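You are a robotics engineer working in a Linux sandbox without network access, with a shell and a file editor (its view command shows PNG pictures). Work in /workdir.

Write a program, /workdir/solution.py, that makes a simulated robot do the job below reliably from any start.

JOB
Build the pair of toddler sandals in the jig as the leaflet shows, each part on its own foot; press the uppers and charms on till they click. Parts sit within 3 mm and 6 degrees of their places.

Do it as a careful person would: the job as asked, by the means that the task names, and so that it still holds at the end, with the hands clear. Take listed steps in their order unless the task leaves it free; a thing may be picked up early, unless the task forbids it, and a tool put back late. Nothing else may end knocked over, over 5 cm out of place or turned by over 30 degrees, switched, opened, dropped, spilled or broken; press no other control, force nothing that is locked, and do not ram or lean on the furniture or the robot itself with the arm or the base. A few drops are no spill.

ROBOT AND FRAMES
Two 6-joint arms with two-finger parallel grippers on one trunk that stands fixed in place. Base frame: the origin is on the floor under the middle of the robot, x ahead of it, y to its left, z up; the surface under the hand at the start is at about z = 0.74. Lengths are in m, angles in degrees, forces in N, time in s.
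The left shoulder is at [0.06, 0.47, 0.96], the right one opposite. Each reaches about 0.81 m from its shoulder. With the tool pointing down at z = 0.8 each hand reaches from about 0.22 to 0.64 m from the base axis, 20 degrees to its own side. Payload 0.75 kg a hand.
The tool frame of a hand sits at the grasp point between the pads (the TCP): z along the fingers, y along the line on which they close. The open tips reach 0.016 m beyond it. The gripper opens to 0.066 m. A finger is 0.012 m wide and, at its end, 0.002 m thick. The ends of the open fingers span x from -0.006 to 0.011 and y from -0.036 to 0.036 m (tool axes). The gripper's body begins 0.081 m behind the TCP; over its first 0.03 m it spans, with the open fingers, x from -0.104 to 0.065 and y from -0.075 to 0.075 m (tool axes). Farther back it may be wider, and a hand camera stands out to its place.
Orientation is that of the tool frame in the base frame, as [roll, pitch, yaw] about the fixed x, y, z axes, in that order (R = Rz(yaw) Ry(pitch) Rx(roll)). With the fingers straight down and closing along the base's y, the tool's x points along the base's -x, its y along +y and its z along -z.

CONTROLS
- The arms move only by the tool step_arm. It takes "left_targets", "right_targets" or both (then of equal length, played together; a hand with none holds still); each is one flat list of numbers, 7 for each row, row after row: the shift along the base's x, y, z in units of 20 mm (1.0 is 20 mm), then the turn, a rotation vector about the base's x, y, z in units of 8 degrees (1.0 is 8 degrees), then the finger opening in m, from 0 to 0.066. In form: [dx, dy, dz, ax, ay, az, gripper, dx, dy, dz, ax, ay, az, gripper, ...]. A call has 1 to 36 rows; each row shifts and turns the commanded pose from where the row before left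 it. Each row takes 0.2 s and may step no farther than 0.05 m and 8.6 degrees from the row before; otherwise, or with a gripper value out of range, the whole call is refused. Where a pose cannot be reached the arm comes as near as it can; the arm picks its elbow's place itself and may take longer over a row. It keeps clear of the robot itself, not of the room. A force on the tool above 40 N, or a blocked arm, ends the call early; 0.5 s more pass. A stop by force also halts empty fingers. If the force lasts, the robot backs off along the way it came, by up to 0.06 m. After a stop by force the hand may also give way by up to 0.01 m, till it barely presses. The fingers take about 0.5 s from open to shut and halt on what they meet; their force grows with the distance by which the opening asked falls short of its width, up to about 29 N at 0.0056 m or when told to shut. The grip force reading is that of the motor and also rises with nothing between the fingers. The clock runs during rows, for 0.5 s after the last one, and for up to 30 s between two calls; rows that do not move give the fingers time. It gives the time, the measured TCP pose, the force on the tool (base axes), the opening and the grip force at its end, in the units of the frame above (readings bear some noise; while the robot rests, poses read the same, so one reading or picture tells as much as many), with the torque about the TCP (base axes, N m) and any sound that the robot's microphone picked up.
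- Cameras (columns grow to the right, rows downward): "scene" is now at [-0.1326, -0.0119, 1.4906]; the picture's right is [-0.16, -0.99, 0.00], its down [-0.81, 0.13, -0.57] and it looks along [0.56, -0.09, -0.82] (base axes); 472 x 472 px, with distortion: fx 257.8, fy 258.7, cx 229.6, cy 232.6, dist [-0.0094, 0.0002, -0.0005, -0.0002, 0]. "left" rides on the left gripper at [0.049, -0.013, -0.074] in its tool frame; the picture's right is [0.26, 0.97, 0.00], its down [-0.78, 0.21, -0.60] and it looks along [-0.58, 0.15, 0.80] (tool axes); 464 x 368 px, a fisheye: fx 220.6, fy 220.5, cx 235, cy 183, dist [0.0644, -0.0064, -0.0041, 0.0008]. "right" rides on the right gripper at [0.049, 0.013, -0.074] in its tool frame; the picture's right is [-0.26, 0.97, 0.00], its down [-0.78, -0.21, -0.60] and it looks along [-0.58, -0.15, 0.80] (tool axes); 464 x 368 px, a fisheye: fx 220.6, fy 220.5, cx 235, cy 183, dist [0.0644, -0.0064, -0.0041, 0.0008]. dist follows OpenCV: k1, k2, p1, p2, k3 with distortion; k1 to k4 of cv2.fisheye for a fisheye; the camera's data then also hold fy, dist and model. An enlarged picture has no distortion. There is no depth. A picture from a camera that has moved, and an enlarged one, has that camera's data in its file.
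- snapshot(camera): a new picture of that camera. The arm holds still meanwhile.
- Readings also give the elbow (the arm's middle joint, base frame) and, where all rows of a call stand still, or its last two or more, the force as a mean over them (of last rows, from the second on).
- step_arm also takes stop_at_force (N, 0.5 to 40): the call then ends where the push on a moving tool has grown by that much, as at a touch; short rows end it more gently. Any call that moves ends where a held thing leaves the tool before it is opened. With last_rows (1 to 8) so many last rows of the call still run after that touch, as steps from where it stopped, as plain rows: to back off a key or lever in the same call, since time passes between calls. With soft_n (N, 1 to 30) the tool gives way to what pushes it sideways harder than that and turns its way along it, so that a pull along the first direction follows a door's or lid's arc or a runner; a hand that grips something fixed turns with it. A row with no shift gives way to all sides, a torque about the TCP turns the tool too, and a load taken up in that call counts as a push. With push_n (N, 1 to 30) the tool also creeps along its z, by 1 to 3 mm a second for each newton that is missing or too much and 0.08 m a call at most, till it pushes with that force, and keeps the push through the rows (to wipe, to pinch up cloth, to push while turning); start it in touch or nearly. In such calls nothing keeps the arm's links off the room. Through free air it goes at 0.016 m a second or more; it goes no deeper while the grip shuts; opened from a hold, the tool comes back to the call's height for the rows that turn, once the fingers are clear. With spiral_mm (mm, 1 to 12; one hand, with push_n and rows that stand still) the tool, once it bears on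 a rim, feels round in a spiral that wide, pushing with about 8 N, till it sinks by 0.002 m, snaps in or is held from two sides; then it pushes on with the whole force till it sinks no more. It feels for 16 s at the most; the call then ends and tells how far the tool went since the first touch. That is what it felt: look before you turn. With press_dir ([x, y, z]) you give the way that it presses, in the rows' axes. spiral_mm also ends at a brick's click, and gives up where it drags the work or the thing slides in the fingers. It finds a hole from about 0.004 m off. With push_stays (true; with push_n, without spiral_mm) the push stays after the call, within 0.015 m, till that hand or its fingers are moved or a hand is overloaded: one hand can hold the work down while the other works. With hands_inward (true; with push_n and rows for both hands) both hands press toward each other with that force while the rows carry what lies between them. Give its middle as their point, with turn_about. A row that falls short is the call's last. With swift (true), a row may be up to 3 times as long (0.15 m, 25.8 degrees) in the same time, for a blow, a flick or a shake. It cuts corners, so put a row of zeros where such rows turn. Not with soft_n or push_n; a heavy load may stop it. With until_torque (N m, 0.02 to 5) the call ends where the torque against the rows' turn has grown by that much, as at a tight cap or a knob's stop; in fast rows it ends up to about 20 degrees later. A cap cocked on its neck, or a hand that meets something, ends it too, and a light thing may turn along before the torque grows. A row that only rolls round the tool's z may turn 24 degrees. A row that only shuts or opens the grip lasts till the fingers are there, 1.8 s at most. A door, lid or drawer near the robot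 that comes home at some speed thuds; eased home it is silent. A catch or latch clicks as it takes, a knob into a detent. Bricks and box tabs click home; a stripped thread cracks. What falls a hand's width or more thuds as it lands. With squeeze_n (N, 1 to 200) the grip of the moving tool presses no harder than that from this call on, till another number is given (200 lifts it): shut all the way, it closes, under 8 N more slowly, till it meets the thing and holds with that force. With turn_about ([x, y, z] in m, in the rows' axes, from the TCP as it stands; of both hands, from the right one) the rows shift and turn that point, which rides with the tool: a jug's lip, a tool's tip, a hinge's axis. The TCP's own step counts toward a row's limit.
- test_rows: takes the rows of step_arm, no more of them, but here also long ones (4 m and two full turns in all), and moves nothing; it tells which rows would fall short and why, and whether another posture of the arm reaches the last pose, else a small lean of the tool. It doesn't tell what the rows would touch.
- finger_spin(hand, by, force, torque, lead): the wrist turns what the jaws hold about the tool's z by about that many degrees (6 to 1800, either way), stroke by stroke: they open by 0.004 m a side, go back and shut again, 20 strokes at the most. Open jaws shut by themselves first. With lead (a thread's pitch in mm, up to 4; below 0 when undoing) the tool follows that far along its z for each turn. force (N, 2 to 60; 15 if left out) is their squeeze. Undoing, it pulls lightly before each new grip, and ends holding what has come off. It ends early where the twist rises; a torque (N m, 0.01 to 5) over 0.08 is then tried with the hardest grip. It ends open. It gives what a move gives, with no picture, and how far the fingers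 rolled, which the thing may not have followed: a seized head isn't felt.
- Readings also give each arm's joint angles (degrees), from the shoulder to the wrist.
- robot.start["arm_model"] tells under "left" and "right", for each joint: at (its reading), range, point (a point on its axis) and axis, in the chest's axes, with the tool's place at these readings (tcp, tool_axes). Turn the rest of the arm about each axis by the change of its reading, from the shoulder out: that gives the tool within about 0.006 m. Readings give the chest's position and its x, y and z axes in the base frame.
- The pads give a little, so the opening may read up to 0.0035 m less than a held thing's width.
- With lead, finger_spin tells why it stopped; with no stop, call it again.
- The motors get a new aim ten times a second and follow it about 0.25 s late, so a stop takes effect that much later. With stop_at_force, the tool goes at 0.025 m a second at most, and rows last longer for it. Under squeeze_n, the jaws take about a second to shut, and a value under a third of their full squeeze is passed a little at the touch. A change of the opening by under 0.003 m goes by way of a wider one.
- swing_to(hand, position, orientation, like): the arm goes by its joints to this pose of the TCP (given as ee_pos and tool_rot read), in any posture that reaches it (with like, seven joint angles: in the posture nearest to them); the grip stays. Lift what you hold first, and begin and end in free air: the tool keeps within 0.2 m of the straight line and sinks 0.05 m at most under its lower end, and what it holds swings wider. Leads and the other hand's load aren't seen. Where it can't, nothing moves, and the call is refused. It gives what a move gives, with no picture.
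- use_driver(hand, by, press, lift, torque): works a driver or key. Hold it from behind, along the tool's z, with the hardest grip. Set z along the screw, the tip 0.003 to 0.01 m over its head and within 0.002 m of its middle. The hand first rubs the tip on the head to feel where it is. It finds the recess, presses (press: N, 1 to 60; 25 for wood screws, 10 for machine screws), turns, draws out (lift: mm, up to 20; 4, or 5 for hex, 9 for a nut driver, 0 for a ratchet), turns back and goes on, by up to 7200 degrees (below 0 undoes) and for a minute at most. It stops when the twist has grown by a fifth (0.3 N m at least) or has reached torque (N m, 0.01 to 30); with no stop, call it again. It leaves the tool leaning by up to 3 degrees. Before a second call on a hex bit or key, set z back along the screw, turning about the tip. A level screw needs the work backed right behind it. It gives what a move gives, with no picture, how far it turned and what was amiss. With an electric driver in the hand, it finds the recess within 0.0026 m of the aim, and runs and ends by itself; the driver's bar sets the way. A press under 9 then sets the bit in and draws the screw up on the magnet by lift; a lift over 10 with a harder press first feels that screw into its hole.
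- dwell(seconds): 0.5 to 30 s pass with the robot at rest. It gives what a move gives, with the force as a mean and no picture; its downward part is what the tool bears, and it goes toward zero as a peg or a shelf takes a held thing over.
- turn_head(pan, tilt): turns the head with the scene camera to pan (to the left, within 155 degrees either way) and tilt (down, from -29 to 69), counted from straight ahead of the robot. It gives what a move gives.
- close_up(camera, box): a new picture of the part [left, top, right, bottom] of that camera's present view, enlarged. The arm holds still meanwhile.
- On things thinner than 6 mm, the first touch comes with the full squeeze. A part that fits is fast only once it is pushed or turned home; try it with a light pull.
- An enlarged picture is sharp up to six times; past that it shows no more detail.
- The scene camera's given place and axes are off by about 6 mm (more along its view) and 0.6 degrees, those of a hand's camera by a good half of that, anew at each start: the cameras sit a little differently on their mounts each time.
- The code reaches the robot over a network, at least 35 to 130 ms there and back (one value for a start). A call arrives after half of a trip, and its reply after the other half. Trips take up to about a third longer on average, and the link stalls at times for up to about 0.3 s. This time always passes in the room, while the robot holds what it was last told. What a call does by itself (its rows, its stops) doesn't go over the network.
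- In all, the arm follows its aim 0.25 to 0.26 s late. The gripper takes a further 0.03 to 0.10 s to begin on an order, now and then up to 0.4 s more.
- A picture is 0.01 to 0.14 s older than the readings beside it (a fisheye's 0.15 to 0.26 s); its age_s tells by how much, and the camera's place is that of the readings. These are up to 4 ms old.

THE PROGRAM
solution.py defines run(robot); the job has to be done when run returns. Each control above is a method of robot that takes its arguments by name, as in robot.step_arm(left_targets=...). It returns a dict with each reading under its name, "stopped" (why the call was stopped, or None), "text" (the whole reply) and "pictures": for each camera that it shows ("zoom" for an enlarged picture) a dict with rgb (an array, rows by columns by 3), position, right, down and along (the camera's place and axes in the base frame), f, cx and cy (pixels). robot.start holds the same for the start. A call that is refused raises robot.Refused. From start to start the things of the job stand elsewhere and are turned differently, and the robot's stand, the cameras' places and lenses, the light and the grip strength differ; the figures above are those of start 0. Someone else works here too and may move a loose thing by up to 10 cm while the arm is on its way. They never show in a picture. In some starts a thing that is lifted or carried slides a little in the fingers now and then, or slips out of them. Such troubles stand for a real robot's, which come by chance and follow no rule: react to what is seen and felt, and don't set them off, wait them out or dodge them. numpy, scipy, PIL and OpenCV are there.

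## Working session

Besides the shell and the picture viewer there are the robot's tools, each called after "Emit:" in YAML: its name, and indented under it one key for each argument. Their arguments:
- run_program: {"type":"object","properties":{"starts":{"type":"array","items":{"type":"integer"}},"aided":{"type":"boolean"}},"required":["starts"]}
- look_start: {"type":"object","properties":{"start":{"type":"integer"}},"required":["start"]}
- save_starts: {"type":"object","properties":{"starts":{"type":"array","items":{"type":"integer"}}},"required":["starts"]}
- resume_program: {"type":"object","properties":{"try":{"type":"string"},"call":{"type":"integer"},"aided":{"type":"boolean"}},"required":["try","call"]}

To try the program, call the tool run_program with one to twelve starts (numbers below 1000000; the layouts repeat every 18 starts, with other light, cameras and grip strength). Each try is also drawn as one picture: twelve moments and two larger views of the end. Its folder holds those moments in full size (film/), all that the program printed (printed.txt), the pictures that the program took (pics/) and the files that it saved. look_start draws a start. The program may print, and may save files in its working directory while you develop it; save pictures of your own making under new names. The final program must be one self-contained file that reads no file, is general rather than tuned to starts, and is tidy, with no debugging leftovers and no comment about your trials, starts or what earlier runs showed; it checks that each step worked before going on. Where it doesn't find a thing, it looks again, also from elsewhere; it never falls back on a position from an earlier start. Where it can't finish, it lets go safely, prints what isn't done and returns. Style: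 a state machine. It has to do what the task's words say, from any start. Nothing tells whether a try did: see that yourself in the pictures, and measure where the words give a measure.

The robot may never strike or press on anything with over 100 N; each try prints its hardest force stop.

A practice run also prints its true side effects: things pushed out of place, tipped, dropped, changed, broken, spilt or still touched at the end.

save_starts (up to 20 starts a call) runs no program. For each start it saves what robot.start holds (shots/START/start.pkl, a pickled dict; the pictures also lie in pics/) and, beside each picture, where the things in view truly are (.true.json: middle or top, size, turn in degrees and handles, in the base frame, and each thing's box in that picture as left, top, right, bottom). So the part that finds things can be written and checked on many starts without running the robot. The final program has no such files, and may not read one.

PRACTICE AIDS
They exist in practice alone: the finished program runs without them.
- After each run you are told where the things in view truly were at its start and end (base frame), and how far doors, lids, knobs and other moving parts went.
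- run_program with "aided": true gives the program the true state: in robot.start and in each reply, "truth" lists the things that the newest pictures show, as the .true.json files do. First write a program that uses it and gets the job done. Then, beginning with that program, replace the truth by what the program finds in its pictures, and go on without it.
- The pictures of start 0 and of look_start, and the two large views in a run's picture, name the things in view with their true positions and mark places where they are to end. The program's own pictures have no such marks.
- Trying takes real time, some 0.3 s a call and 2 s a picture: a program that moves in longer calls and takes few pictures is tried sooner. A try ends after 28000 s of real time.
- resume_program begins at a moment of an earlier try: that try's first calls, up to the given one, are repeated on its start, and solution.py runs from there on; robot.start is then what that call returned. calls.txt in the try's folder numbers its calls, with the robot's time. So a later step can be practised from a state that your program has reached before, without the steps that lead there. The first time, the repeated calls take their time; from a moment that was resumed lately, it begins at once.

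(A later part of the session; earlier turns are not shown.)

```bash
cd /workdir; ls; wc -l src/*; ls dev runs
```

```text
dev
pics
runs
shots
solution.py
src
start0
   82 src/10_geometry.py
  109 src/20_mesh.py
  182 src/30_shapes.py
  317 src/40_vision.py
  146 src/45_find.py
   50 src/50_kinematics.py
  180 src/60_bench.py
  215 src/70_arm.py
  300 src/80_plan.py
  368 src/90_job.py
    0 src/params.json
 1949 total
dev:
base.py
bundle.py
data.py
ed.py
exp1.py
exp2.py
exp3.py
exp4.py
exp5.py
exp6.py
exp7.py
exp8.py
fingerfit.py
harness.py
lay
lib.py
mk.py
mont.py
order.py
params_b2.json
plot.py
runbundle.py
runbundle2.py
src_bak1
survey.py
t_look.py
t_plan.py
t_survey.py
t_survey2.py
vc.py
vl.py

runs:
002_start0
003_start0
003_start1
003_start2
003_start3
003_start4
003_start5
003_start6
003_start7
003_start8
004_start0
005_start0
006_start0
007_start0
007_start1
007_start2
008_start10
008_start11
008_start12
008_start13
008_start14
008_start15
008_start16
008_start17
008_start9
009_start0
010_start0
011_start0
012_start0
012_start1
012_start2
012_start3
013_start0
013_start2
013_start3
013_start9
014_start0
014_start1
014_start3
014_start6
015_start0
015_start1
015_start3
015_start6
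016_start6
017_start6
```

```bash
cd /workdir; cat src/10_geometry.py src/20_mesh.py src/30_shapes.py
```

```text
import time
from functools import lru_cache

import cv2
import numpy as np
from scipy.interpolate import CubicSpline, PchipInterpolator
from scipy.linalg import block_diag
from scipy.optimize import linear_sum_assignment
from scipy.spatial import Delaunay
from scipy.spatial.transform import Rotation

# ---------------------------------------------------------------- poses

MM = 0.001
UP = np.array([0.0, 0.0, 1.0])


def turn(axis, degrees):
    """Rotation matrix about the x, y or z axis."""
    c, s = np.cos(np.radians(degrees)), np.sin(np.radians(degrees))
    i, j = {'x': (1, 2), 'y': (2, 0), 'z': (0, 1)}[axis]
    R = np.eye(3)
    R[i, i], R[i, j], R[j, i], R[j, j] = c, -s, s, c
    return R


def pose(position=(0, 0, 0), R=None):
    T = np.eye(4)
    T[:3, 3] = position
    if R is not None:
        T[:3, :3] = R
    return T


def flat(x, y, z, yaw):
    return pose((x, y, z), turn('z', yaw))


def inverse(T):
    return pose(-T[:3, :3].T @ T[:3, 3], T[:3, :3].T)


def apply(T, points):
    return points @ T[:3, :3].T + T[:3, 3]


def shifted(T, by):
    return pose(T[:3, 3] + by, T[:3, :3])


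def twist(d):
    """Pose from a shift (m) and a rotation vector (rad)."""
    return pose(d[:3], cv2.Rodrigues(np.array(d[3:], float))[0])


def untwist(T):
    return np.r_[T[:3, 3], Rotation.from_matrix(T[:3, :3]).as_rotvec()]


def yaw_of(T):
    return np.degrees(np.arctan2(T[1, 0] - T[0, 1], T[0, 0] + T[1, 1]))


def tilt_of(T):
    return np.degrees(np.arccos(np.clip(T[2, 2], -1, 1)))


def wrap(angle, period=360.0):
    return (angle + period / 2) % period - period / 2


def spread(xy, z, tilt, yaw):
    """Uncertainty of a pose along its own axes, given in mm and degrees."""
    return np.r_[np.array([xy, xy, z]) * MM, np.radians([tilt, tilt, yaw])]


def depth_inside(polygon, xy):
    """How far points lie inside a convex polygon; below zero outside."""
    sides = np.roll(polygon, -1, 0) - polygon
    inward = sides[:, ::-1] * (-1, 1) / np.linalg.norm(sides, axis=1, keepdims=True)
    inward *= np.sign(inward[0] @ (polygon.mean(0) - polygon[0]))
    return (xy @ inward.T - (polygon * inward).sum(1)).min(-1)


# ---------------------------------------------------------------- meshes

COLOURS = ('any', 'black', 'grey', 'white', 'brown', 'teal', 'cyan', 'navy', 'orange', 'yellow', 'purple',
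           'pink', 'green', 'red', 'wood')
COLOUR = {name: i for i, name in enumerate(COLOURS)}


def ring(xy, z):
    return np.c_[xy, np.broadcast_to(z, len(xy))]


def oval(centre, a, b=None, n=16):
    t = np.linspace(0, 2 * np.pi, n, endpoint=False)
    return np.asarray(centre) + np.c_[a * np.cos(t), (b or a) * np.sin(t)]


def normals(loop):
    """Outward normals of a loop that runs counter-clockwise."""
    t = np.roll(loop, -1, 0) - np.roll(loop, 1, 0)
    return t[:, ::-1] * (1, -1) / np.linalg.norm(t, axis=1, keepdims=True)


def subdivide(loop, n):
    step = (np.roll(loop, -1, 0) - loop)[:, None] * (np.arange(n) / n)[:, None]
    return (loop[:, None] + step).reshape(-1, loop.shape[1])


class Mesh:
    """Coloured triangles, built in mm. Each edge keeps the far corners of its two faces (-1: always drawn)."""

    def __init__(self):
        self.vertices, self.faces, self.colours, self.edges = [], [], [], []

    def _add(self, points):
        first = sum(len(v) for v in self.vertices)
        self.vertices.append(np.asarray(points, float))
        return first + np.arange(len(points))

    def skin(self, rings, colours, closed=True):
        """A surface through rings of points, with one colour for each band."""
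        rings = np.asarray(rings, float)
        index = self._add(rings.reshape(-1, 3)).reshape(rings.shape[:2])
        if closed:
            index = np.c_[index, index[:, 0]]
        bands, n = index.shape[0] - 1, index.shape[1] - 1
        colours = [colours] * bands if isinstance(colours, str) else colours
        for i in range(bands + 1):
            drawn = i in (0, bands) or colours[i] != colours[i - 1]
            for j in range(n):
                far = (-1, -1) if drawn else (index[i - 1, j], index[i + 1, j + 1])
                self.edges.append((index[i, j], index[i, j + 1], *far))
        for i in range(bands):
            for j in range(n):
                a, b, c, d = index[i, j], index[i, j + 1], index[i + 1, j + 1], index[i + 1, j]
                self.faces += [(a, b, c), (a, c, d)]
                self.colours += [COLOUR[colours[i]]] * 2
                self.edges.append((a, c, b, d))
                self.edges.append((a, d, c, index[i, (j - 1) % n]) if closed or j else (a, d, -1, -1))
            if not closed:
                self.edges.append((index[i, n], index[i + 1, n], -1, -1))

    def sheet(self, loop, place, colour, drawn=False):
        """A filled polygon, put at a height or mapped onto a surface by a function."""
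        index = self._add(place(loop) if callable(place) else ring(loop, place))
        contour = loop.astype(np.float32)
        for triangle in Delaunay(loop, qhull_options='QJ').simplices:
            if cv2.pointPolygonTest(contour, tuple(loop[triangle].mean(0)), True) > 1e-3:
                self.faces.append(tuple(index[triangle]))
                self.colours.append(COLOUR[colour])
        if drawn:
            self.edges += [(a, b, -1, -1) for a, b in zip(index, np.roll(index, -1))]

    def prism(self, loop, low, high, colour, side=None):
        self.skin([ring(loop, low), ring(loop, high)], side or colour)
        self.sheet(loop, high, colour)

    def post(self, centre, profile, colour, n=10):
        """A round post with a profile of (radius, height) pairs."""
        self.skin([ring(oval(centre, r, n=n), z) for r, z in profile], colour)
        self.sheet(oval(centre, profile[-1][0], n=n), profile[-1][1], colour)

    def letter(self, foot, layout, place, colour, ground):
        """Prints L or R so that it reads rightly once the mesh of a right foot is mirrored."""
        x, y, height, width, slant = layout
        stretch = np.array([(width if foot == 'L' else -width, 0), (slant, height)])
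        for k, name in enumerate(['glyph L'] if foot == 'L' else ['glyph R', 'glyph R eye']):
            points = subdivide(S[name].reshape(-1, 2) / 20, 2 if foot == 'R' else 3) @ stretch + (x, y)
            self.sheet(points, lambda xy: place(xy, 0.06 * (k + 1)), ground if k else colour, drawn=True)

    def finish(self, foot='L', origin=(0, 0, 0)):
        self.vertices = (np.concatenate(self.vertices) - origin) * MM * ((1, 1, 1) if foot == 'L' else (-1, 1, 1))
        self.faces, self.colours, self.edges = np.array(self.faces), np.array(self.colours), np.array(self.edges)
        self.low, self.high = self.vertices.min(0), self.vertices.max(0)
        self.middle = (self.low + self.high) / 2
        self.radius = np.linalg.norm(self.vertices - self.middle, axis=1).max()
        return self

    @lru_cache(maxsize=None)
    def cloud(self, spacing):
        """Points spread over the surface, and their colours."""
        corners = self.vertices[self.faces]
        area = np.linalg.norm(np.cross(corners[:, 1] - corners[:, 0], corners[:, 2] - corners[:, 0]), axis=1) / 2
        chance = np.random.default_rng(0)
        face = chance.choice(len(area), int(6 * area.sum() / spacing ** 2), p=area / area.sum())
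        points = np.einsum('nk,nkj->nj', chance.dirichlet((1, 1, 1), len(face)), corners[face])
        _, first = np.unique(np.round(points / spacing) @ (1, 1e3, 1e6), return_index=True)
        return points[first], self.colours[face[first]]


# ---------------------------------------------------------------- the parts' shapes
# All in mm for the left foot, in the axes of its sole: x to the right, y to the toe. The right foot is its mirror.

#PARAMS
THICK = 8.0


def sole_outline(n=96):
    points = np.reshape(S['outline'], (-1, 2))
    spline = CubicSpline(np.arange(len(points) + 1), np.r_[points, points[:1]], bc_type='periodic')
    return spline(np.linspace(0, len(points), n, endpoint=False))


def pegs():
    return np.reshape(S['pegs'], (3, 2, 2))


def level(z):
    return lambda xy, lift: ring(xy, z + lift)


def sole_mesh(kind, foot):
    mesh = Mesh()
    colour = {'outsole': 'brown', 'midsole': 'white', 'footbed': 'teal'}[kind]
    mesh.prism(sole_outline(), 0, THICK, colour, 'any' if kind == 'midsole' else None)
    mesh.letter(foot, S['sole letter ' + foot], level(THICK), 'black' if kind == 'midsole' else 'white', colour)
    peg, shoulder, tip, hole = S['peg']
    for centre in pegs().reshape(-1, 2):
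        if kind == 'outsole':
            mesh.post(centre, [(peg, THICK), (peg, shoulder), (0.5, tip)], colour, n=8)
        else:
            mesh.sheet(oval(centre, hole, n=12), THICK + 0.05, 'any', drawn=True)
    if kind == 'midsole':
        for x, y, a, b in (S['ball hole'], S['heel hole']):
            mesh.sheet(oval((x, y), a, b, 32), THICK + 0.05, 'any', drawn=True)
    return mesh.finish(foot)


def cushion_mesh(kind):
    mesh = Mesh()
    colour = 'yellow' if kind == 'ball cushion' else 'purple'
    profile = [(0.7, 0), (0, 0.7), (0, THICK - 0.7), (0.7, THICK + 0.1)]
    mesh.skin([ring(oval((0, 0), *(S[kind] - inset), n=40), z) for inset, z in profile], colour)
    mesh.sheet(oval((0, 0), *(S[kind] - 0.7), n=40), THICK + 0.1, colour)
    return mesh.finish()


def charm_outline(kind):
    """A charm as it is worn. The radii of a lobed one run from the middle of a lobe to the notch beside it."""
    _, lobes, first_lobe = CHARMS[kind]
    if kind == 'heart':
        t = np.linspace(2 * np.pi, 0, 48, endpoint=False)
        wide, tall, lift = S[kind]
        rise = 13 * np.cos(t) - 5 * np.cos(2 * t) - 2 * np.cos(3 * t) - np.cos(4 * t)
        return np.c_[wide * 16 * np.sin(t) ** 3, tall * rise + lift]
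    period = np.r_[S[kind], S[kind][-2:0:-1]]
    angles = np.radians(first_lobe) + np.linspace(0, 2 * np.pi, len(period) * lobes, endpoint=False)
    return np.tile(period, lobes)[:, None] * np.c_[np.cos(angles), np.sin(angles)]


def charm_mesh(kind):
    mesh = Mesh()
    mesh.prism(charm_outline(kind), 0, THICK, CHARMS[kind][0])
    return mesh.finish()


CHARMS = {'clover': ('green', 4, 45), 'star': ('yellow', 5, 90), 'flower': ('pink', 6, 0), 'heart': ('red', 1, -90)}


def add_sockets(mesh, row, colour):
    radius, height = S['socket']
    for centre in pegs()[row]:
        mesh.post(centre, [(radius, 0), (radius, height)], colour, n=12)


def arched_mesh(kind, foot):
    """A toe cap or strap: arches across the sole, lined and trimmed in cyan, with a stud on top."""
    colour, row = ('navy', 0) if kind == 'toe cap' else ('orange', 1)
    stations = np.reshape(S[kind], (-1, 4))
    ys = stations[:, 0]
    section = PchipInterpolator(ys, stations[:, 1:])
    power, wall, trim, front_trim = S[kind + ' shell']
    t = np.linspace(0, np.pi, 21)
    t = t - 0.35 * np.sin(2 * t)
    across, up = np.sign(np.cos(t)) * np.abs(np.cos(t)) ** (2 / power), np.abs(np.sin(t)) ** (2 / power)

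    def arch(y, inset=0.0):
        left, right, height = section(y)
        half = (right - left) / 2 - inset
        return np.c_[(left + right) / 2 + half * across, np.full(len(t), y), max(height - inset, 0.1) * up]

    def on_top(xy, lift):
        left, right, height = section(xy[:, 1]).T
        u = np.abs(2 * xy[:, 0] - left - right) / (right - left)
        return ring(xy, height * (1 - u ** power) ** (1 / power) + lift)

    inner = np.r_[ys[0], ys[0] + trim, (ys[:-1] + ys[1:]) / 2, ys[1:-1], ys[-1] - front_trim, ys[-1]]
    inner = np.sort(inner)
    mesh = Mesh()
    outside = ['cyan'] + [colour] * (len(inner) - 3) + ['cyan']
    mesh.skin([arch(ys[0], wall)] + [arch(y) for y in inner] + [arch(y, wall) for y in ys[::-1]],
              ['cyan'] + outside + ['cyan'] * len(ys), closed=False)
    add_sockets(mesh, row, colour)
    x, y, seat = S[kind + ' stud']
    disc, stud, shoulder, tip = S['stud']
    mesh.post((x, y), [(disc, seat - 4), (disc, seat)], colour, n=16)  #DISC
    mesh.post((x, y), [(stud, seat), (stud, seat + shoulder), (stud / 2, seat + tip)], colour)  #STUD
    for layout in S[kind + ' letters ' + foot].reshape(2, -1):
        mesh.letter(foot, layout, on_top, 'white', colour)
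    return mesh.finish(foot, (x, y, 0))


def heel_cup_mesh(foot):
    """An upright wall round the heel."""
    table = np.reshape(S['heel cup'], (-1, 3))
    path = CubicSpline(np.arange(len(table)), table)(np.linspace(0, len(table) - 1, 2 * len(table) - 1))
    tangent = np.gradient(path[:, :2], axis=0)
    out = tangent[:, ::-1] * (1, -1) / np.linalg.norm(tangent, axis=1, keepdims=True)
    wall, trim, lean = S['heel cup shell']
    xy, top = path[:, :2], path[:, 2]
    high = xy + out * (lean * top / 40)[:, None]
    rings = [ring(xy, 0), ring(high, top - trim), ring(high, top), ring(high - wall * out, top), ring(xy - wall * out, 0)]
    mesh = Mesh()
    mesh.skin(rings, ['navy', 'cyan', 'cyan', 'cyan'], closed=False)
    add_sockets(mesh, 2, 'navy')
    back = np.abs(xy[:, 0]) < 19

    def on_back(xz, lift):
        return np.c_[xz[:, 0], np.interp(xz[:, 0], xy[back, 0], xy[back, 1]) - lean * xz[:, 1] / 40 - 0.2 - lift, xz[:, 1]]

    mesh.letter(foot, S['heel cup letter ' + foot], on_back, 'white', 'navy')
    return mesh.finish(foot, (*pegs()[2].mean(0), 0))


def jig_mesh():
    """The jig's plate with its printed outlines."""
    mesh = Mesh()
    half_x, half_y, thick, foot_x, foot_y, line = S['jig']
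    plate = np.array([(-half_x, -half_y), (half_x, -half_y), (half_x, half_y), (-half_x, half_y)])
    mesh.prism(plate, -thick, 0, 'grey')
    outline = sole_outline()
    width = S['jig line'][0]
    for foot, side in (('L', 1), ('R', -1)):
        bands = [(outline + d * normals(outline) + (-foot_x, foot_y)) * (side, 1) for d in (line - width, line + width)]
        mesh.skin([ring(band, 0.05) for band in bands], 'white')
    for centre in S['jig pins'].reshape(-1, 2):
        mesh.post(centre, S['jig pin'].reshape(-1, 2), 'any', n=8)
    left, right = S['jig letters'].reshape(2, -1)
    mesh.letter('L', left, level(0), 'white', 'grey')
    mesh.letter('R', right, lambda xy, lift: ring(xy * (-1, 1), lift), 'white', 'grey')
    return mesh.finish(origin=(0, 0, -thick))


@lru_cache(maxsize=None)
def mesh_for(kind, foot):
    return jig_mesh() if kind == 'jig' else part_mesh(kind, foot)


def part_mesh(kind, foot):
    if kind in ('outsole', 'midsole', 'footbed'):
        return sole_mesh(kind, foot)
    if kind in ('toe cap', 'strap'):
        return arched_mesh(kind, foot)
    if kind == 'heel cup':
        return heel_cup_mesh(foot)
    return charm_mesh(kind) if kind in CHARMS else cushion_mesh(kind)


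def finger_sections(opening):
    """Cross-sections of both fingers in the tool's axes, from the tip back."""
    z, back, front, inner, outer = np.reshape(S['finger'], (-1, 5)).T
    corners = np.array([(back, inner, z), (front, inner, z), (front, outer, z), (back, outer, z)]).transpose(2, 0, 1)
    return [(corners + (0, opening / MM / 2, 0)) * (1, side, 1) for side in (1, -1)]


def fingers_mesh(opening):
    mesh = Mesh()
    for sections in finger_sections(opening):
        mesh.skin(np.r_[[np.tile(sections[0].mean(0), (4, 1)) + 0.01 * (sections[0] - sections[0].mean(0))], sections], 'black')
    return mesh.finish()
```

```bash
cd /workdir; cat src/40_vision.py src/45_find.py
```

```text
# ---------------------------------------------------------------- pictures and colours

WOOD = np.array([200.0, 165.0, 112.0])
# hue and its tolerance, then the ranges of saturation and of brightness, in a picture balanced on the table's wood
LOOKS = np.array([
    (0, 999, -1, 2, -1, 9),              # any
    (0, 999, -1, 2, -1, 0.24),           # black
    (0, 999, -1, 0.4, 0.1, 0.55),        # grey
    (0, 999, -1, 0.27, 0.5, 9),          # white
    (28, 8, 0.6, 2, 0.1, 0.78),          # brown
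    (181, 14, 0.35, 2, 0.12, 9),         # teal
    (192, 14, 0.35, 2, 0.12, 9),         # cyan
    (232, 20, 0.35, 2, 0.08, 9),         # navy
    (19, 9, 0.55, 2, 0.25, 9),           # orange
    (51, 8, 0.5, 2, 0.35, 9),            # yellow
    (274, 18, 0.25, 2, 0.2, 9),          # purple
    (337, 18, 0.17, 0.68, 0.25, 9),      # pink
    (125, 35, 0.22, 2, 0.1, 9),          # green
    (358, 11, 0.5, 2, 0.2, 9),           # red
    (36, 9, 0.27, 0.6, 0.35, 9),         # wood
], np.float32)


def likeness(hsv, colour):
    """How well pixels match a colour, from 0 to 1. The colour may be an array that fits the pixels' shape."""
    hue, tolerance, s_low, s_high, v_low, v_high = np.moveaxis(LOOKS[colour], -1, 0)
    h, s, v = hsv[..., 0], hsv[..., 1], hsv[..., 2]
    return (np.clip(0.5 + (tolerance - np.abs(wrap(h - hue))) / (0.7 * np.minimum(tolerance, 20)), 0, 1)
            * np.clip(0.5 + np.minimum(s - s_low, s_high - s) / 0.12, 0, 1)
            * np.clip(0.5 + np.minimum(v - v_low, v_high - v) / 0.1, 0, 1))


def wood_gain(rgb):
    """Gains that give the table's wood its standard colour, or None where too little wood is in view."""
    pixels = rgb[::3, ::3].reshape(-1, 1, 3).astype(np.float32)
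    h, s, v = cv2.cvtColor(pixels, cv2.COLOR_RGB2HSV)[:, 0].T
    woody = (h > 12) & (h < 62) & (s > 0.2) & (s < 0.66) & (v > 60)
    if woody.mean() < 0.06:
        return None
    return WOOD / np.median(pixels[woody & (v >= np.median(v[woody])), 0], axis=0)


class Picture:
    """One picture; `mount` is the camera's pose in the frame that carries it."""

    def __init__(self, data, gain=None):
        self.raw = data['rgb']
        self.size = np.array(self.raw.shape[1::-1])
        self.focal = np.array([data['f'], data.get('fy', data['f'])], float)
        self.centre = np.array([data['cx'], data['cy']], float)
        self.dist = data.get('dist')
        self.fisheye = data.get('model') == 'fisheye'
        axes = np.array([data['right'], data['down'], data['along']], float).T
        self.stated = pose(data['position'], Rotation.from_matrix(axes).as_matrix())
        self.mount = self.stated
        self.gain = wood_gain(self.raw) if gain is None else gain
        if self.gain is None:
            self.gain = np.ones(3)
        self.rgb = (self.raw * (self.gain / 255)).astype(np.float32)
        self._maps = {}

    def colour_map(self, colour):
        if colour not in self._maps:
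            self._maps[colour] = likeness(cv2.cvtColor(self.rgb, cv2.COLOR_RGB2HSV), colour)
        return self._maps[colour]

    def ground(self, eye, pixels, height):
        """Where the rays of some pixels meet a level plane."""
        camera = eye @ self.mount
        rays = self.rays(np.asarray(pixels, float)) @ camera[:3, :3].T
        return camera[:3, 3] + rays * (height - camera[2, 3]) / np.minimum(rays[..., 2:], -1e-3)

    def where(self, eye, points):
        return self.project(apply(inverse(eye @ self.mount), np.asarray(points, float)))

    def sharpness(self, eye, point):
        """Pixels to the metre at a point."""
        return self.focal[0] / np.linalg.norm((eye @ self.mount)[:3, 3] - point)

    def colour_maps(self, colours, pad):
        return np.array([np.pad(cv2.GaussianBlur(self.colour_map(c), (0, 0), 1.0), pad) for c in colours])

    def _bent(self, angle):
        """Distance from the picture's centre, in focal lengths, of a ray at this angle to the axis."""
        if self.fisheye:
            return angle * np.polyval([*self.dist[::-1], 1], angle ** 2)
        r = np.tan(np.minimum(angle, 1.4))
        return r if self.dist is None else r * np.polyval([self.dist[1], self.dist[0], 1], np.minimum(r, 2) ** 2)

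    def project(self, points):
        """Pixels of points given in the camera's axes."""
        r = np.maximum(np.hypot(points[..., 0], points[..., 1]), 1e-12)
        scale = self._bent(np.minimum(np.arctan2(r, points[..., 2]), 1.5)) / r
        return self.centre + self.focal * points[..., :2] * scale[..., None]

    def rays(self, pixels):
        xy = (pixels - self.centre) / self.focal
        r = np.maximum(np.hypot(xy[..., 0], xy[..., 1]), 1e-12)
        table = np.linspace(0, 1.4, 2000)
        angle = np.interp(r, self._bent(table), table)
        return np.concatenate([xy * (np.sin(angle) / r)[..., None], np.cos(angle)[..., None]], -1)

    def shows(self, pixels, margin=3):
        inside = ((pixels > margin) & (pixels < self.size - 1 - margin)).all(-1)
        return inside & (np.linalg.norm(pixels - self.centre, axis=-1) < 1.12 * self.focal[0]) if self.fisheye else inside

    def sample(self, pixels):
        pixels = pixels.astype(np.float32)
        return cv2.remap(self.rgb, pixels[..., 0], pixels[..., 1], cv2.INTER_LINEAR, borderMode=cv2.BORDER_REPLICATE)


# ---------------------------------------------------------------- fitting meshes to pictures

class Body:
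    """A mesh at a pose, in the room or (carried) in the frame that carries the camera.

    `doubt` tells how far a fit may move it; None holds it fixed. A mute body only hides others."""

    def __init__(self, mesh, T, doubt=None, carried=False, mute=False):
        self.mesh, self.T, self.prior, self.doubt, self.carried, self.mute = mesh, T, T, doubt, carried, mute
        self.seen, self.support = 0, 0.0

    def middle(self):
        return apply(self.T, self.mesh.middle)

    def in_camera(self, picture, eye):
        return inverse(picture.mount) @ (self.T if self.carried else inverse(eye) @ self.T)


def cast(rays, bodies, poses):
    """Distance, colour and body index of the first thing that each ray meets."""
    depth = np.full(len(rays), np.inf)
    colour, owner = np.zeros(len(rays), int), np.full(len(rays), -1)
    for k, (body, T) in enumerate(zip(bodies, poses)):
        mesh = body.mesh
        middle = apply(T, mesh.middle)
        near = np.flatnonzero(middle @ middle - (rays @ middle) ** 2 < mesh.radius ** 2)
        if not len(near):
            continue
        a, b, c = apply(T, mesh.vertices)[mesh.faces].transpose(1, 0, 2)
        sides = np.array([np.cross(a, b), np.cross(b, c), np.cross(c, a)])
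        volume = np.einsum('ij,ij->i', sides[0], c)
        sides = (sides * np.sign(volume)[:, None]).transpose(0, 2, 1).astype(np.float32)
        for chunk in np.array_split(near, 1 + len(near) * len(volume) // 400000):
            d = rays[chunk].astype(np.float32)
            u, v, w = d @ sides[0], d @ sides[1], d @ sides[2]
            i, j = np.nonzero(np.minimum(np.minimum(u, v), w) > 0)
            t = np.abs(volume[j]) / (u[i, j] + v[i, j] + w[i, j])
            order = np.argsort(-t)
            i, j, t = chunk[i[order]], j[order], t[order]
            nearer = t < depth[i]
            depth[i[nearer]], colour[i[nearer]], owner[i[nearer]] = t[nearer], mesh.colours[j[nearer]], k
    return depth, colour, owner


class Edges:
    """Points on the bodies' visible colour edges in one picture."""

    def __init__(self, picture, eye, bodies, spacing=4.0):
        poses = [body.in_camera(picture, eye) for body in bodies]
        found = [self._candidates(picture, k, body.mesh, T, spacing)
                 for k, (body, T) in enumerate(zip(bodies, poses)) if not body.mute]
        owner, ends, share, local, point, pixel, normal = (np.concatenate(column) for column in zip(*found))
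        rays = picture.rays(np.concatenate([pixel + k * normal for k in (0, -0.3, 0.3, -2, 2)]))
        depth, colour, hit = (a.reshape(5, -1) for a in cast(rays, bodies, poses))
        keep = (depth[0] > np.linalg.norm(point, axis=1) - 0.4 * MM) & (colour[1] != colour[2])
        keep &= ~np.array([body.mute for body in bodies] + [False])[hit[1:3]].any(0)
        colour[1:3] *= colour[1:3] == colour[3:]  # the colour of a thin band is blurred away
        keep &= ((hit[1:3] == owner) & (colour[1:3] > 0)).any(0)
        rank = np.where((hit == owner) & (colour > 0), LOOKS[colour, 4], -9)
        swap = rank[2] > rank[1]
        self.picture, self.owner, self.local = picture, owner[keep], local[keep]
        self.ends, self.share = ends[keep], share[keep]
        self.normal = np.where(swap[:, None], -normal, normal)[keep]
        self.inside, self.outside = np.where(swap, colour[2], colour[1])[keep], np.where(swap, colour[1], colour[2])[keep]
        # glare, blur and errors in size swell each colour of a body by a common amount
        patches, self.patch = np.unique(self.owner * len(COLOURS) + self.inside, return_inverse=True)
        self.swell = np.zeros(len(patches))
        self.per_mm = picture.focal[0] * MM / np.linalg.norm(point[keep], axis=1)
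        self.swell_firmness = 1 / (0.4 ** 2 + (0.15 * np.bincount(self.patch, self.per_mm) / np.bincount(self.patch)) ** 2)

    @staticmethod
    def _candidates(picture, k, mesh, T, spacing):
        v = apply(T, mesh.vertices)
        a, b, c, d = mesh.edges.T
        plane = np.cross(v[a], v[b])
        drawn = (c < 0) | (np.einsum('ij,ij->i', plane, v[c]) * np.einsum('ij,ij->i', plane, v[d]) > 0)
        ends = mesh.edges[drawn & (v[a, 2] > 0.005) & (v[b, 2] > 0.005), :2]
        length = np.linalg.norm(picture.project(v[ends[:, 0]]) - picture.project(v[ends[:, 1]]), axis=1)
        run = np.r_[0, np.cumsum(np.minimum(length, 600))]
        at = np.arange(spacing / 2, run[-1], spacing)
        which = np.searchsorted(run, at) - 1
        ends, share = ends[which], ((at - run[which]) / np.diff(run)[which])[:, None]
        local = mesh.vertices[ends[:, 0]] * (1 - share) + mesh.vertices[ends[:, 1]] * share
        point = apply(T, local)
        pixel = picture.project(point)
        along = picture.project(point + 0.01 * (v[ends[:, 1]] - v[ends[:, 0]])) - pixel
        normal = along[:, ::-1] * (1, -1) / np.maximum(np.linalg.norm(along, axis=1, keepdims=True), 1e-12)
        keep = picture.shows(pixel)
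        return [column[keep] for column in (np.full(len(at), k), ends, share, local, point, pixel, normal)]

    def locate(self, eye, bodies):
        self.poses = np.array([body.in_camera(self.picture, eye) for body in bodies])[self.owner]
        self.point = np.einsum('nij,nj->ni', self.poses[:, :3, :3], self.local) + self.poses[:, :3, 3]
        self.pixel = self.picture.project(self.point)

    def search(self, reach):
        """Looks across each edge for the step between its two colours."""
        gap = 4
        offsets = np.arange(-reach - gap / 2, reach + gap / 2 + 0.1, 0.5)
        line = self.pixel[:, None] + offsets[:, None] * self.normal[:, None]
        side = (self.normal[:, ::-1] * (1, -1))[:, None]
        rgb = sum(self.picture.sample(line + k * side) for k in (-0.8, 0, 0.8)) / 3
        hsv = cv2.cvtColor(rgb, cv2.COLOR_RGB2HSV)
        slope = np.linalg.norm(rgb[:, 2:] - rgb[:, :-2], axis=2)
        before, here, after = (slope[:, gap - 1 + k:len(offsets) - gap - 1 + k] for k in (-1, 0, 1))
        inner, outer = likeness(hsv, self.inside[:, None]), likeness(hsv, self.outside[:, None])
        n = here.shape[1]
        inner_here = np.maximum(inner[:, :n], inner[:, 2:n + 2])
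        inner_there = np.minimum(inner[:, -n:], inner[:, -n - 2:-2])
        outer_there = np.maximum(outer[:, -n:], outer[:, -n - 2:-2])
        match = inner_here * (1 - 0.85 * inner_there) * (0.4 + 0.6 * outer_there)
        strength = np.minimum(here / 0.05, 1) * match * (here >= before) * (here > after)
        offsets = offsets[gap:-gap]
        best = (strength * np.sqrt(here) * np.exp(-(offsets / reach) ** 2)).argmax(1)
        before, here, after, self.weight = (a[np.arange(len(best)), best] for a in (before, here, after, strength))
        fine = 0.25 * (after - before) / np.maximum(2 * here - before - after, 1e-9)
        self.found = self.pixel + (offsets[best] + np.clip(fine, -0.25, 0.25))[:, None] * self.normal

    def slide(self, span, step=2):
        """The shift in the picture that puts most edges on their colours, and the share that it puts there."""
        pad = span + 8
        maps = self.picture.colour_maps(np.unique(self.inside), pad)
        layer = np.searchsorted(np.unique(self.inside), self.inside)[:, None]
        shifts = np.mgrid[-span:span + 1:step, -span:span + 1:step].reshape(2, -1).T
        score = 0
        for sign in (1, -1):
            x, y = np.round(self.pixel - sign * 2.5 * self.normal + pad).astype(int).T
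            score = score + sign * maps[layer, y[:, None] + shifts[:, 1], x[:, None] + shifts[:, 0]].mean(0)
        best = (score * (1 - 0.15 * (shifts ** 2).sum(1) / max(span, 1) ** 2)).argmax()
        return shifts[best], score[best]

    def misses(self):
        return np.einsum('ij,ij->i', self.found - self.pixel, self.normal)

    def in_place(self):
        return (self.weight > 0.15) & (np.abs(self.misses() - self.swell[self.patch]) < np.maximum(1.2, 0.3 * self.per_mm))

    def slopes(self):
        """Change of each edge's position in the picture with the point's place in the camera's axes."""
        moved = self.picture.project(self.point[:, None] + 1e-5 * np.eye(3))
        return np.einsum('nkj,nj->nk', moved - self.pixel[:, None], self.normal) / 1e-5


def fit(pictures, eye, doubt, bodies, reaches=(10, 6, 4, 2.5), spacing=4.0):
    """Moves the camera's carrier (`eye`) and the bodies till their edges lie on those in the pictures.

    Returns the eye's pose and its covariance. Each body is told how many edge points it has in view
    (`seen`) and which share of them was found in place (`support`)."""
    prior = eye
    variances = [np.eye(6) * 1e-14 if d is None else np.diag(d ** 2) if d.ndim == 1 else d
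                 for d in [doubt] + [b.doubt for b in bodies]]
    doubts = np.sqrt(np.concatenate([np.diag(v) for v in variances]))
    firmness = block_diag(*[np.linalg.inv(v) for v in variances])
    in_room = np.array([not body.carried for body in bodies])
    for reach in reaches:
        sets = [Edges(picture, eye, bodies, spacing) for picture in pictures]
        sets = [edges for edges in sets if len(edges.owner)]
        for edges in sets:
            edges.locate(eye, bodies)
            edges.search(reach)
        for scale in (reach / 2, reach / 4, reach / 6):
            offset = np.concatenate([untwist(inverse(prior) @ eye)] + [untwist(inverse(b.prior) @ b.T) for b in bodies])
            normal, pull = firmness.copy(), -firmness @ offset
            for edges in sets:
                miss, slope = edges.misses(), edges.slopes()
                rows = np.zeros((len(miss), len(bodies) + 1, 6))
                g = slope @ edges.picture.mount[:3, :3].T
                rows[:, 0] = -np.c_[g, np.cross(apply(edges.picture.mount, edges.point), g)] * in_room[edges.owner, None]
                g = np.einsum('ni,nij->nj', slope, edges.poses[:, :3, :3])
                rows[np.arange(len(miss)), edges.owner + 1] = np.c_[g, np.cross(edges.local, g)]
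                rows = rows.reshape(len(miss), -1)
                patches = np.eye(len(edges.swell))[edges.patch]
                for _ in range(2):
                    weight = edges.weight / (1 + ((miss - edges.swell[edges.patch]) / scale) ** 2) / max(1.0, scale) ** 2
                    total = weight @ patches + edges.swell_firmness
                    edges.swell = (weight * miss) @ patches / total
                shared = patches.T @ (rows * weight[:, None])
                normal += rows.T @ (rows * weight[:, None]) - shared.T @ (shared / total[:, None])
                pull += rows.T @ (miss * weight) - shared.T @ edges.swell
            covariance = np.linalg.inv(normal * np.outer(doubts, doubts)) * np.outer(doubts, doubts)
            steps = (covariance @ pull).reshape(-1, 6)
            eye = eye @ twist(steps[0])
            for body, step in zip(bodies, steps[1:]):
                body.T = body.T @ twist(step)
            for edges in sets:
                edges.locate(eye, bodies)
    for k, body in enumerate(bodies):
        good = [edges.in_place()[edges.owner == k] for edges in sets]
        good = np.concatenate(good + [np.zeros(0, bool)])
        body.seen, body.support = len(good), good.mean() if len(good) else 0.0
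        body.error = np.sqrt(np.diag(covariance)[6 * k + 6:6 * k + 12])
    return eye, covariance[:6, :6]


def aim(picture, eye, bodies, span):
    """Turns the eye so that the bodies in the room fall roughly where the picture shows them."""
    edges = Edges(picture, eye, bodies, spacing=6.0)
    if len(edges.owner) < 8:
        return eye
    edges.locate(eye, bodies)
    shift, _ = edges.slide(span)
    middle = np.median(edges.pixel, axis=0)
    was, now = picture.rays(np.array([middle, middle + shift]))
    return eye @ picture.mount @ twist(np.r_[0, 0, 0, np.cross(now, was)]) @ inverse(picture.mount)


# ---------------------------------------------------------------- finding things

TABLE = 0.74
# the colour of each kind of thing, and the turn after which it looks the same again
KINDS = {'jig': ('grey', 360), 'toe cap': ('navy', 360), 'heel cup': ('navy', 360), 'strap': ('orange', 360),
         'footbed': ('teal', 360), 'outsole': ('brown', 360), 'midsole': ('white', 360),
         'ball cushion': ('yellow', 180), 'heel cushion': ('purple', 180),
         'clover': ('green', 90), 'star': ('yellow', 72), 'flower': ('pink', 60), 'heart': ('red', 360)}
SOLES, CUSHIONS = ('outsole', 'midsole', 'footbed'), ('ball cushion', 'heel cushion')
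UPPERS = ('toe cap', 'heel cup', 'strap')


def feet_of(kind):
    return 'LR' if kind in SOLES + UPPERS else 'L'


def stencil(picture, eye, mesh, T, shrink):
    """The mesh's colours as a shrunk picture would show them (-1: uncovered), and the patch's top left pixel."""
    points, colours = mesh.cloud(mesh.radius / 45)
    points = apply(inverse(eye @ picture.mount) @ T, points)
    order = np.argsort(-np.einsum('ij,ij->i', points, points))
    pixels = np.round((picture.project(points[order]) + 0.5) / shrink - 0.5).astype(int)
    corner = pixels.min(0) - 4
    x, y = (pixels - corner).T
    patch = np.full((y.max() + 5, x.max() + 5), -1, np.int8)
    patch[y, x] = colours[order]
    return patch, corner


def outline_mask(picture, eye, bodies, grow):
    """The pixels that some bodies cover, grown by a few."""
    mask = np.zeros(picture.size[::-1], np.uint8)
    for body in bodies:
        points = apply(body.in_camera(picture, eye), body.mesh.vertices)
        pixels = np.round(picture.project(points)).astype(np.int32)
        for face in body.mesh.faces[picture.shows(pixels, -300)[body.mesh.faces].all(1) & (points[body.mesh.faces, 2] > 0.005).all(1)]:
            cv2.fillConvexPoly(mask, pixels[face], 1)
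    return cv2.dilate(mask, np.ones((2 * grow + 1,) * 2, np.uint8)) > 0


def lying(mesh, xy, R, floor=TABLE):
    """The pose of a mesh that rests on a level floor, turned by R, with its middle above xy."""
    middle = R @ mesh.middle
    return pose((xy[0] - middle[0], xy[1] - middle[1], floor - (mesh.vertices @ R[2]).min()), R)


def rough_matches(picture, eye, kind, mesh, poses, span):
    """Slides each pose of a mesh by up to `span` to where its colours match best; gives (score, pose), best first."""
    spot = apply(poses[0], mesh.middle)
    sharpness = picture.sharpness(eye, spot)
    shrink = max(1.0, sharpness * mesh.radius / 32)
    reach = int(sharpness * span / shrink) + 1
    pad = 200
    maps = {c: np.pad(cv2.resize(np.float32(picture.colour_map(c)), None, fx=1 / shrink, fy=1 / shrink, interpolation=cv2.INTER_AREA), pad)
            for c in np.unique(mesh.colours) if c}
    main = COLOUR[KINDS[kind][0]]
    found = []
    for T in poses:
        patch, corner = stencil(picture, eye, mesh, T, shrink)
        low, high = corner + pad - reach, corner + pad + reach + patch.shape[::-1]
        if (low < 0).any() or (high > maps[main].shape[::-1]).any():
            continue
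        covered = cv2.morphologyEx((patch >= 0).astype(np.uint8), cv2.MORPH_CLOSE, np.ones((2, 2), np.uint8))
        rim = cv2.dilate(covered, np.ones((7, 7), np.uint8)) > covered
        score = sum(cv2.matchTemplate(image[low[1]:high[1], low[0]:high[0]],
                                      np.float32((patch == c) - (c == main) * 1.5 * rim), cv2.TM_CCORR)
                    for c, image in maps.items()) / (patch > 0).sum()
        _, best, _, at = cv2.minMaxLoc(score)
        middle = apply(T, mesh.middle)
        moved = picture.ground(eye, picture.where(eye, middle) + (np.array(at) - reach) * shrink, middle[2])
        found.append((best, shifted(T, moved - middle)))
    return sorted(found, key=lambda match: -match[0])


def identify(picture, eye, kind, foot, xy, span, others=(), floor=TABLE, lies=(np.eye(3),)):
    """The body of this kind and foot that best fits the picture near xy; its `score` tells how well."""
    mesh, period = mesh_for(kind, foot), KINDS[kind][1]
    poses = [lying(mesh, xy, turn('z', yaw) @ lie, floor) for lie in lies for yaw in np.arange(0, period, 12)]
    tried = []
    for rough, T in rough_matches(picture, eye, kind, mesh, poses, span):
        if len(tried) == (4 if kind in UPPERS + ('jig',) else 2) or rough < max([0.2] + [0.7 * b.rough for b in tried]):
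            break
        if all(np.degrees(np.linalg.norm(untwist(inverse(b.T) @ T)[3:])) > 25 for b in tried):
            body = Body(mesh, T, flat_doubt(T, 4, 30 if kind in CUSHIONS else 10, z=8 if kind == 'jig' else 0.02))
            step = max(1.0, picture.sharpness(eye, T[:3, 3]) * MM)
            fit([picture], eye, None, [body, *others], (6 * step, 4 * step, 3, 2.5), spacing=3 if mesh.radius < 0.05 else 5)
            body.kind, body.foot, body.rough, body.score = kind, foot, rough, body.support + 0.3 * rough
            tried.append(body)
    return max(tried, key=lambda b: b.score, default=None)


def flat_doubt(T, xy, yaw, z=0.02, tilt=0.02):
    """Covariance of a pose that can slide and turn on a level surface."""
    R = block_diag(T[:3, :3].T, T[:3, :3].T)
    return R @ np.diag(spread(xy, z, tilt, yaw) ** 2) @ R.T


def blobs(mask, least):
    """The innermost pixel of each patch of a mask that has at least so many pixels, largest first."""
    count, labels, stats, _ = cv2.connectedComponentsWithStats(mask.astype(np.uint8))
    depth = cv2.GaussianBlur(mask.astype(np.float32), (0, 0), 6)
    order = [k for k in np.argsort(-stats[:, 4]) if k and stats[k, 4] >= least]
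    return [np.unravel_index((depth * (labels == k)).argmax(), mask.shape)[::-1] for k in order]


def largest(mask):
    contours, _ = cv2.findContours(mask.astype(np.uint8), cv2.RETR_EXTERNAL, cv2.CHAIN_APPROX_NONE)
    return max(contours, key=cv2.contourArea)[:, 0] if contours else None


def find_furniture(picture, eye):
    """The corners of the table's top, and the two lower corners of the leaflet (None where it isn't seen)."""
    cell = 0.004
    grid = np.stack([*np.meshgrid(np.arange(0.05, 1.15, cell), np.arange(-1.0, 1.0, cell), indexing='ij')], -1)
    pixels = picture.where(eye, np.dstack([grid, np.full(grid.shape[:2], TABLE)]))
    hsv = cv2.cvtColor(picture.sample(pixels), cv2.COLOR_RGB2HSV)
    wood = (likeness(hsv, COLOUR['wood']) > 0.4) & picture.shows(pixels)
    top = largest(cv2.morphologyEx(wood.astype(np.uint8), cv2.MORPH_OPEN, np.ones((3, 3), np.uint8)))
    if top is None:
        return None, None
    corners = cv2.boxPoints(cv2.minAreaRect(top))
    inside = cv2.fillConvexPoly(np.zeros(wood.shape, np.uint8), np.round(corners).astype(np.int32), 1) > 0
    paper = largest(cv2.morphologyEx(((hsv[..., 1] < 0.2) & (hsv[..., 2] > 0.45) & inside).astype(np.uint8), cv2.MORPH_CLOSE, np.ones((2, 2), np.uint8)))
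    table = grid[0, 0] + corners[:, ::-1].astype(float) * cell
    if paper is None:
        return table, None
    sheet = cv2.fillPoly(np.zeros(wood.shape, np.uint8), [paper], 1)
    sheet = cv2.morphologyEx(cv2.morphologyEx(sheet, cv2.MORPH_CLOSE, np.ones((1, 25), np.uint8)), cv2.MORPH_OPEN, np.ones((3, 45), np.uint8))
    points = grid[sheet > 0]
    if not len(points):
        return table, None
    return table, np.array([points[(points @ (-2, side)).argmax()] for side in (1, -1)])


def refind_held(pictures, eye, body, others):
    """Finds a part that has slid between the fingers."""
    reach = min(body.mesh.radius / 3, 0.012)
    tries = [Body(body.mesh, pose((x * reach, 0, z * reach)) @ body.prior, 4 * body.doubt, carried=True)
             for x in (-1, -0.5, 0, 0.5, 1) for z in (0, 0.5)]
    for trial in tries:
        fit(pictures[:1], eye, None, [trial, *(b for b in others if b.carried)], (10, 6, 4, 2.5), spacing=6)
    best = max(tries, key=lambda trial: trial.support)
    if best.support > body.support + 0.1:
        body.T = body.prior = best.T
```

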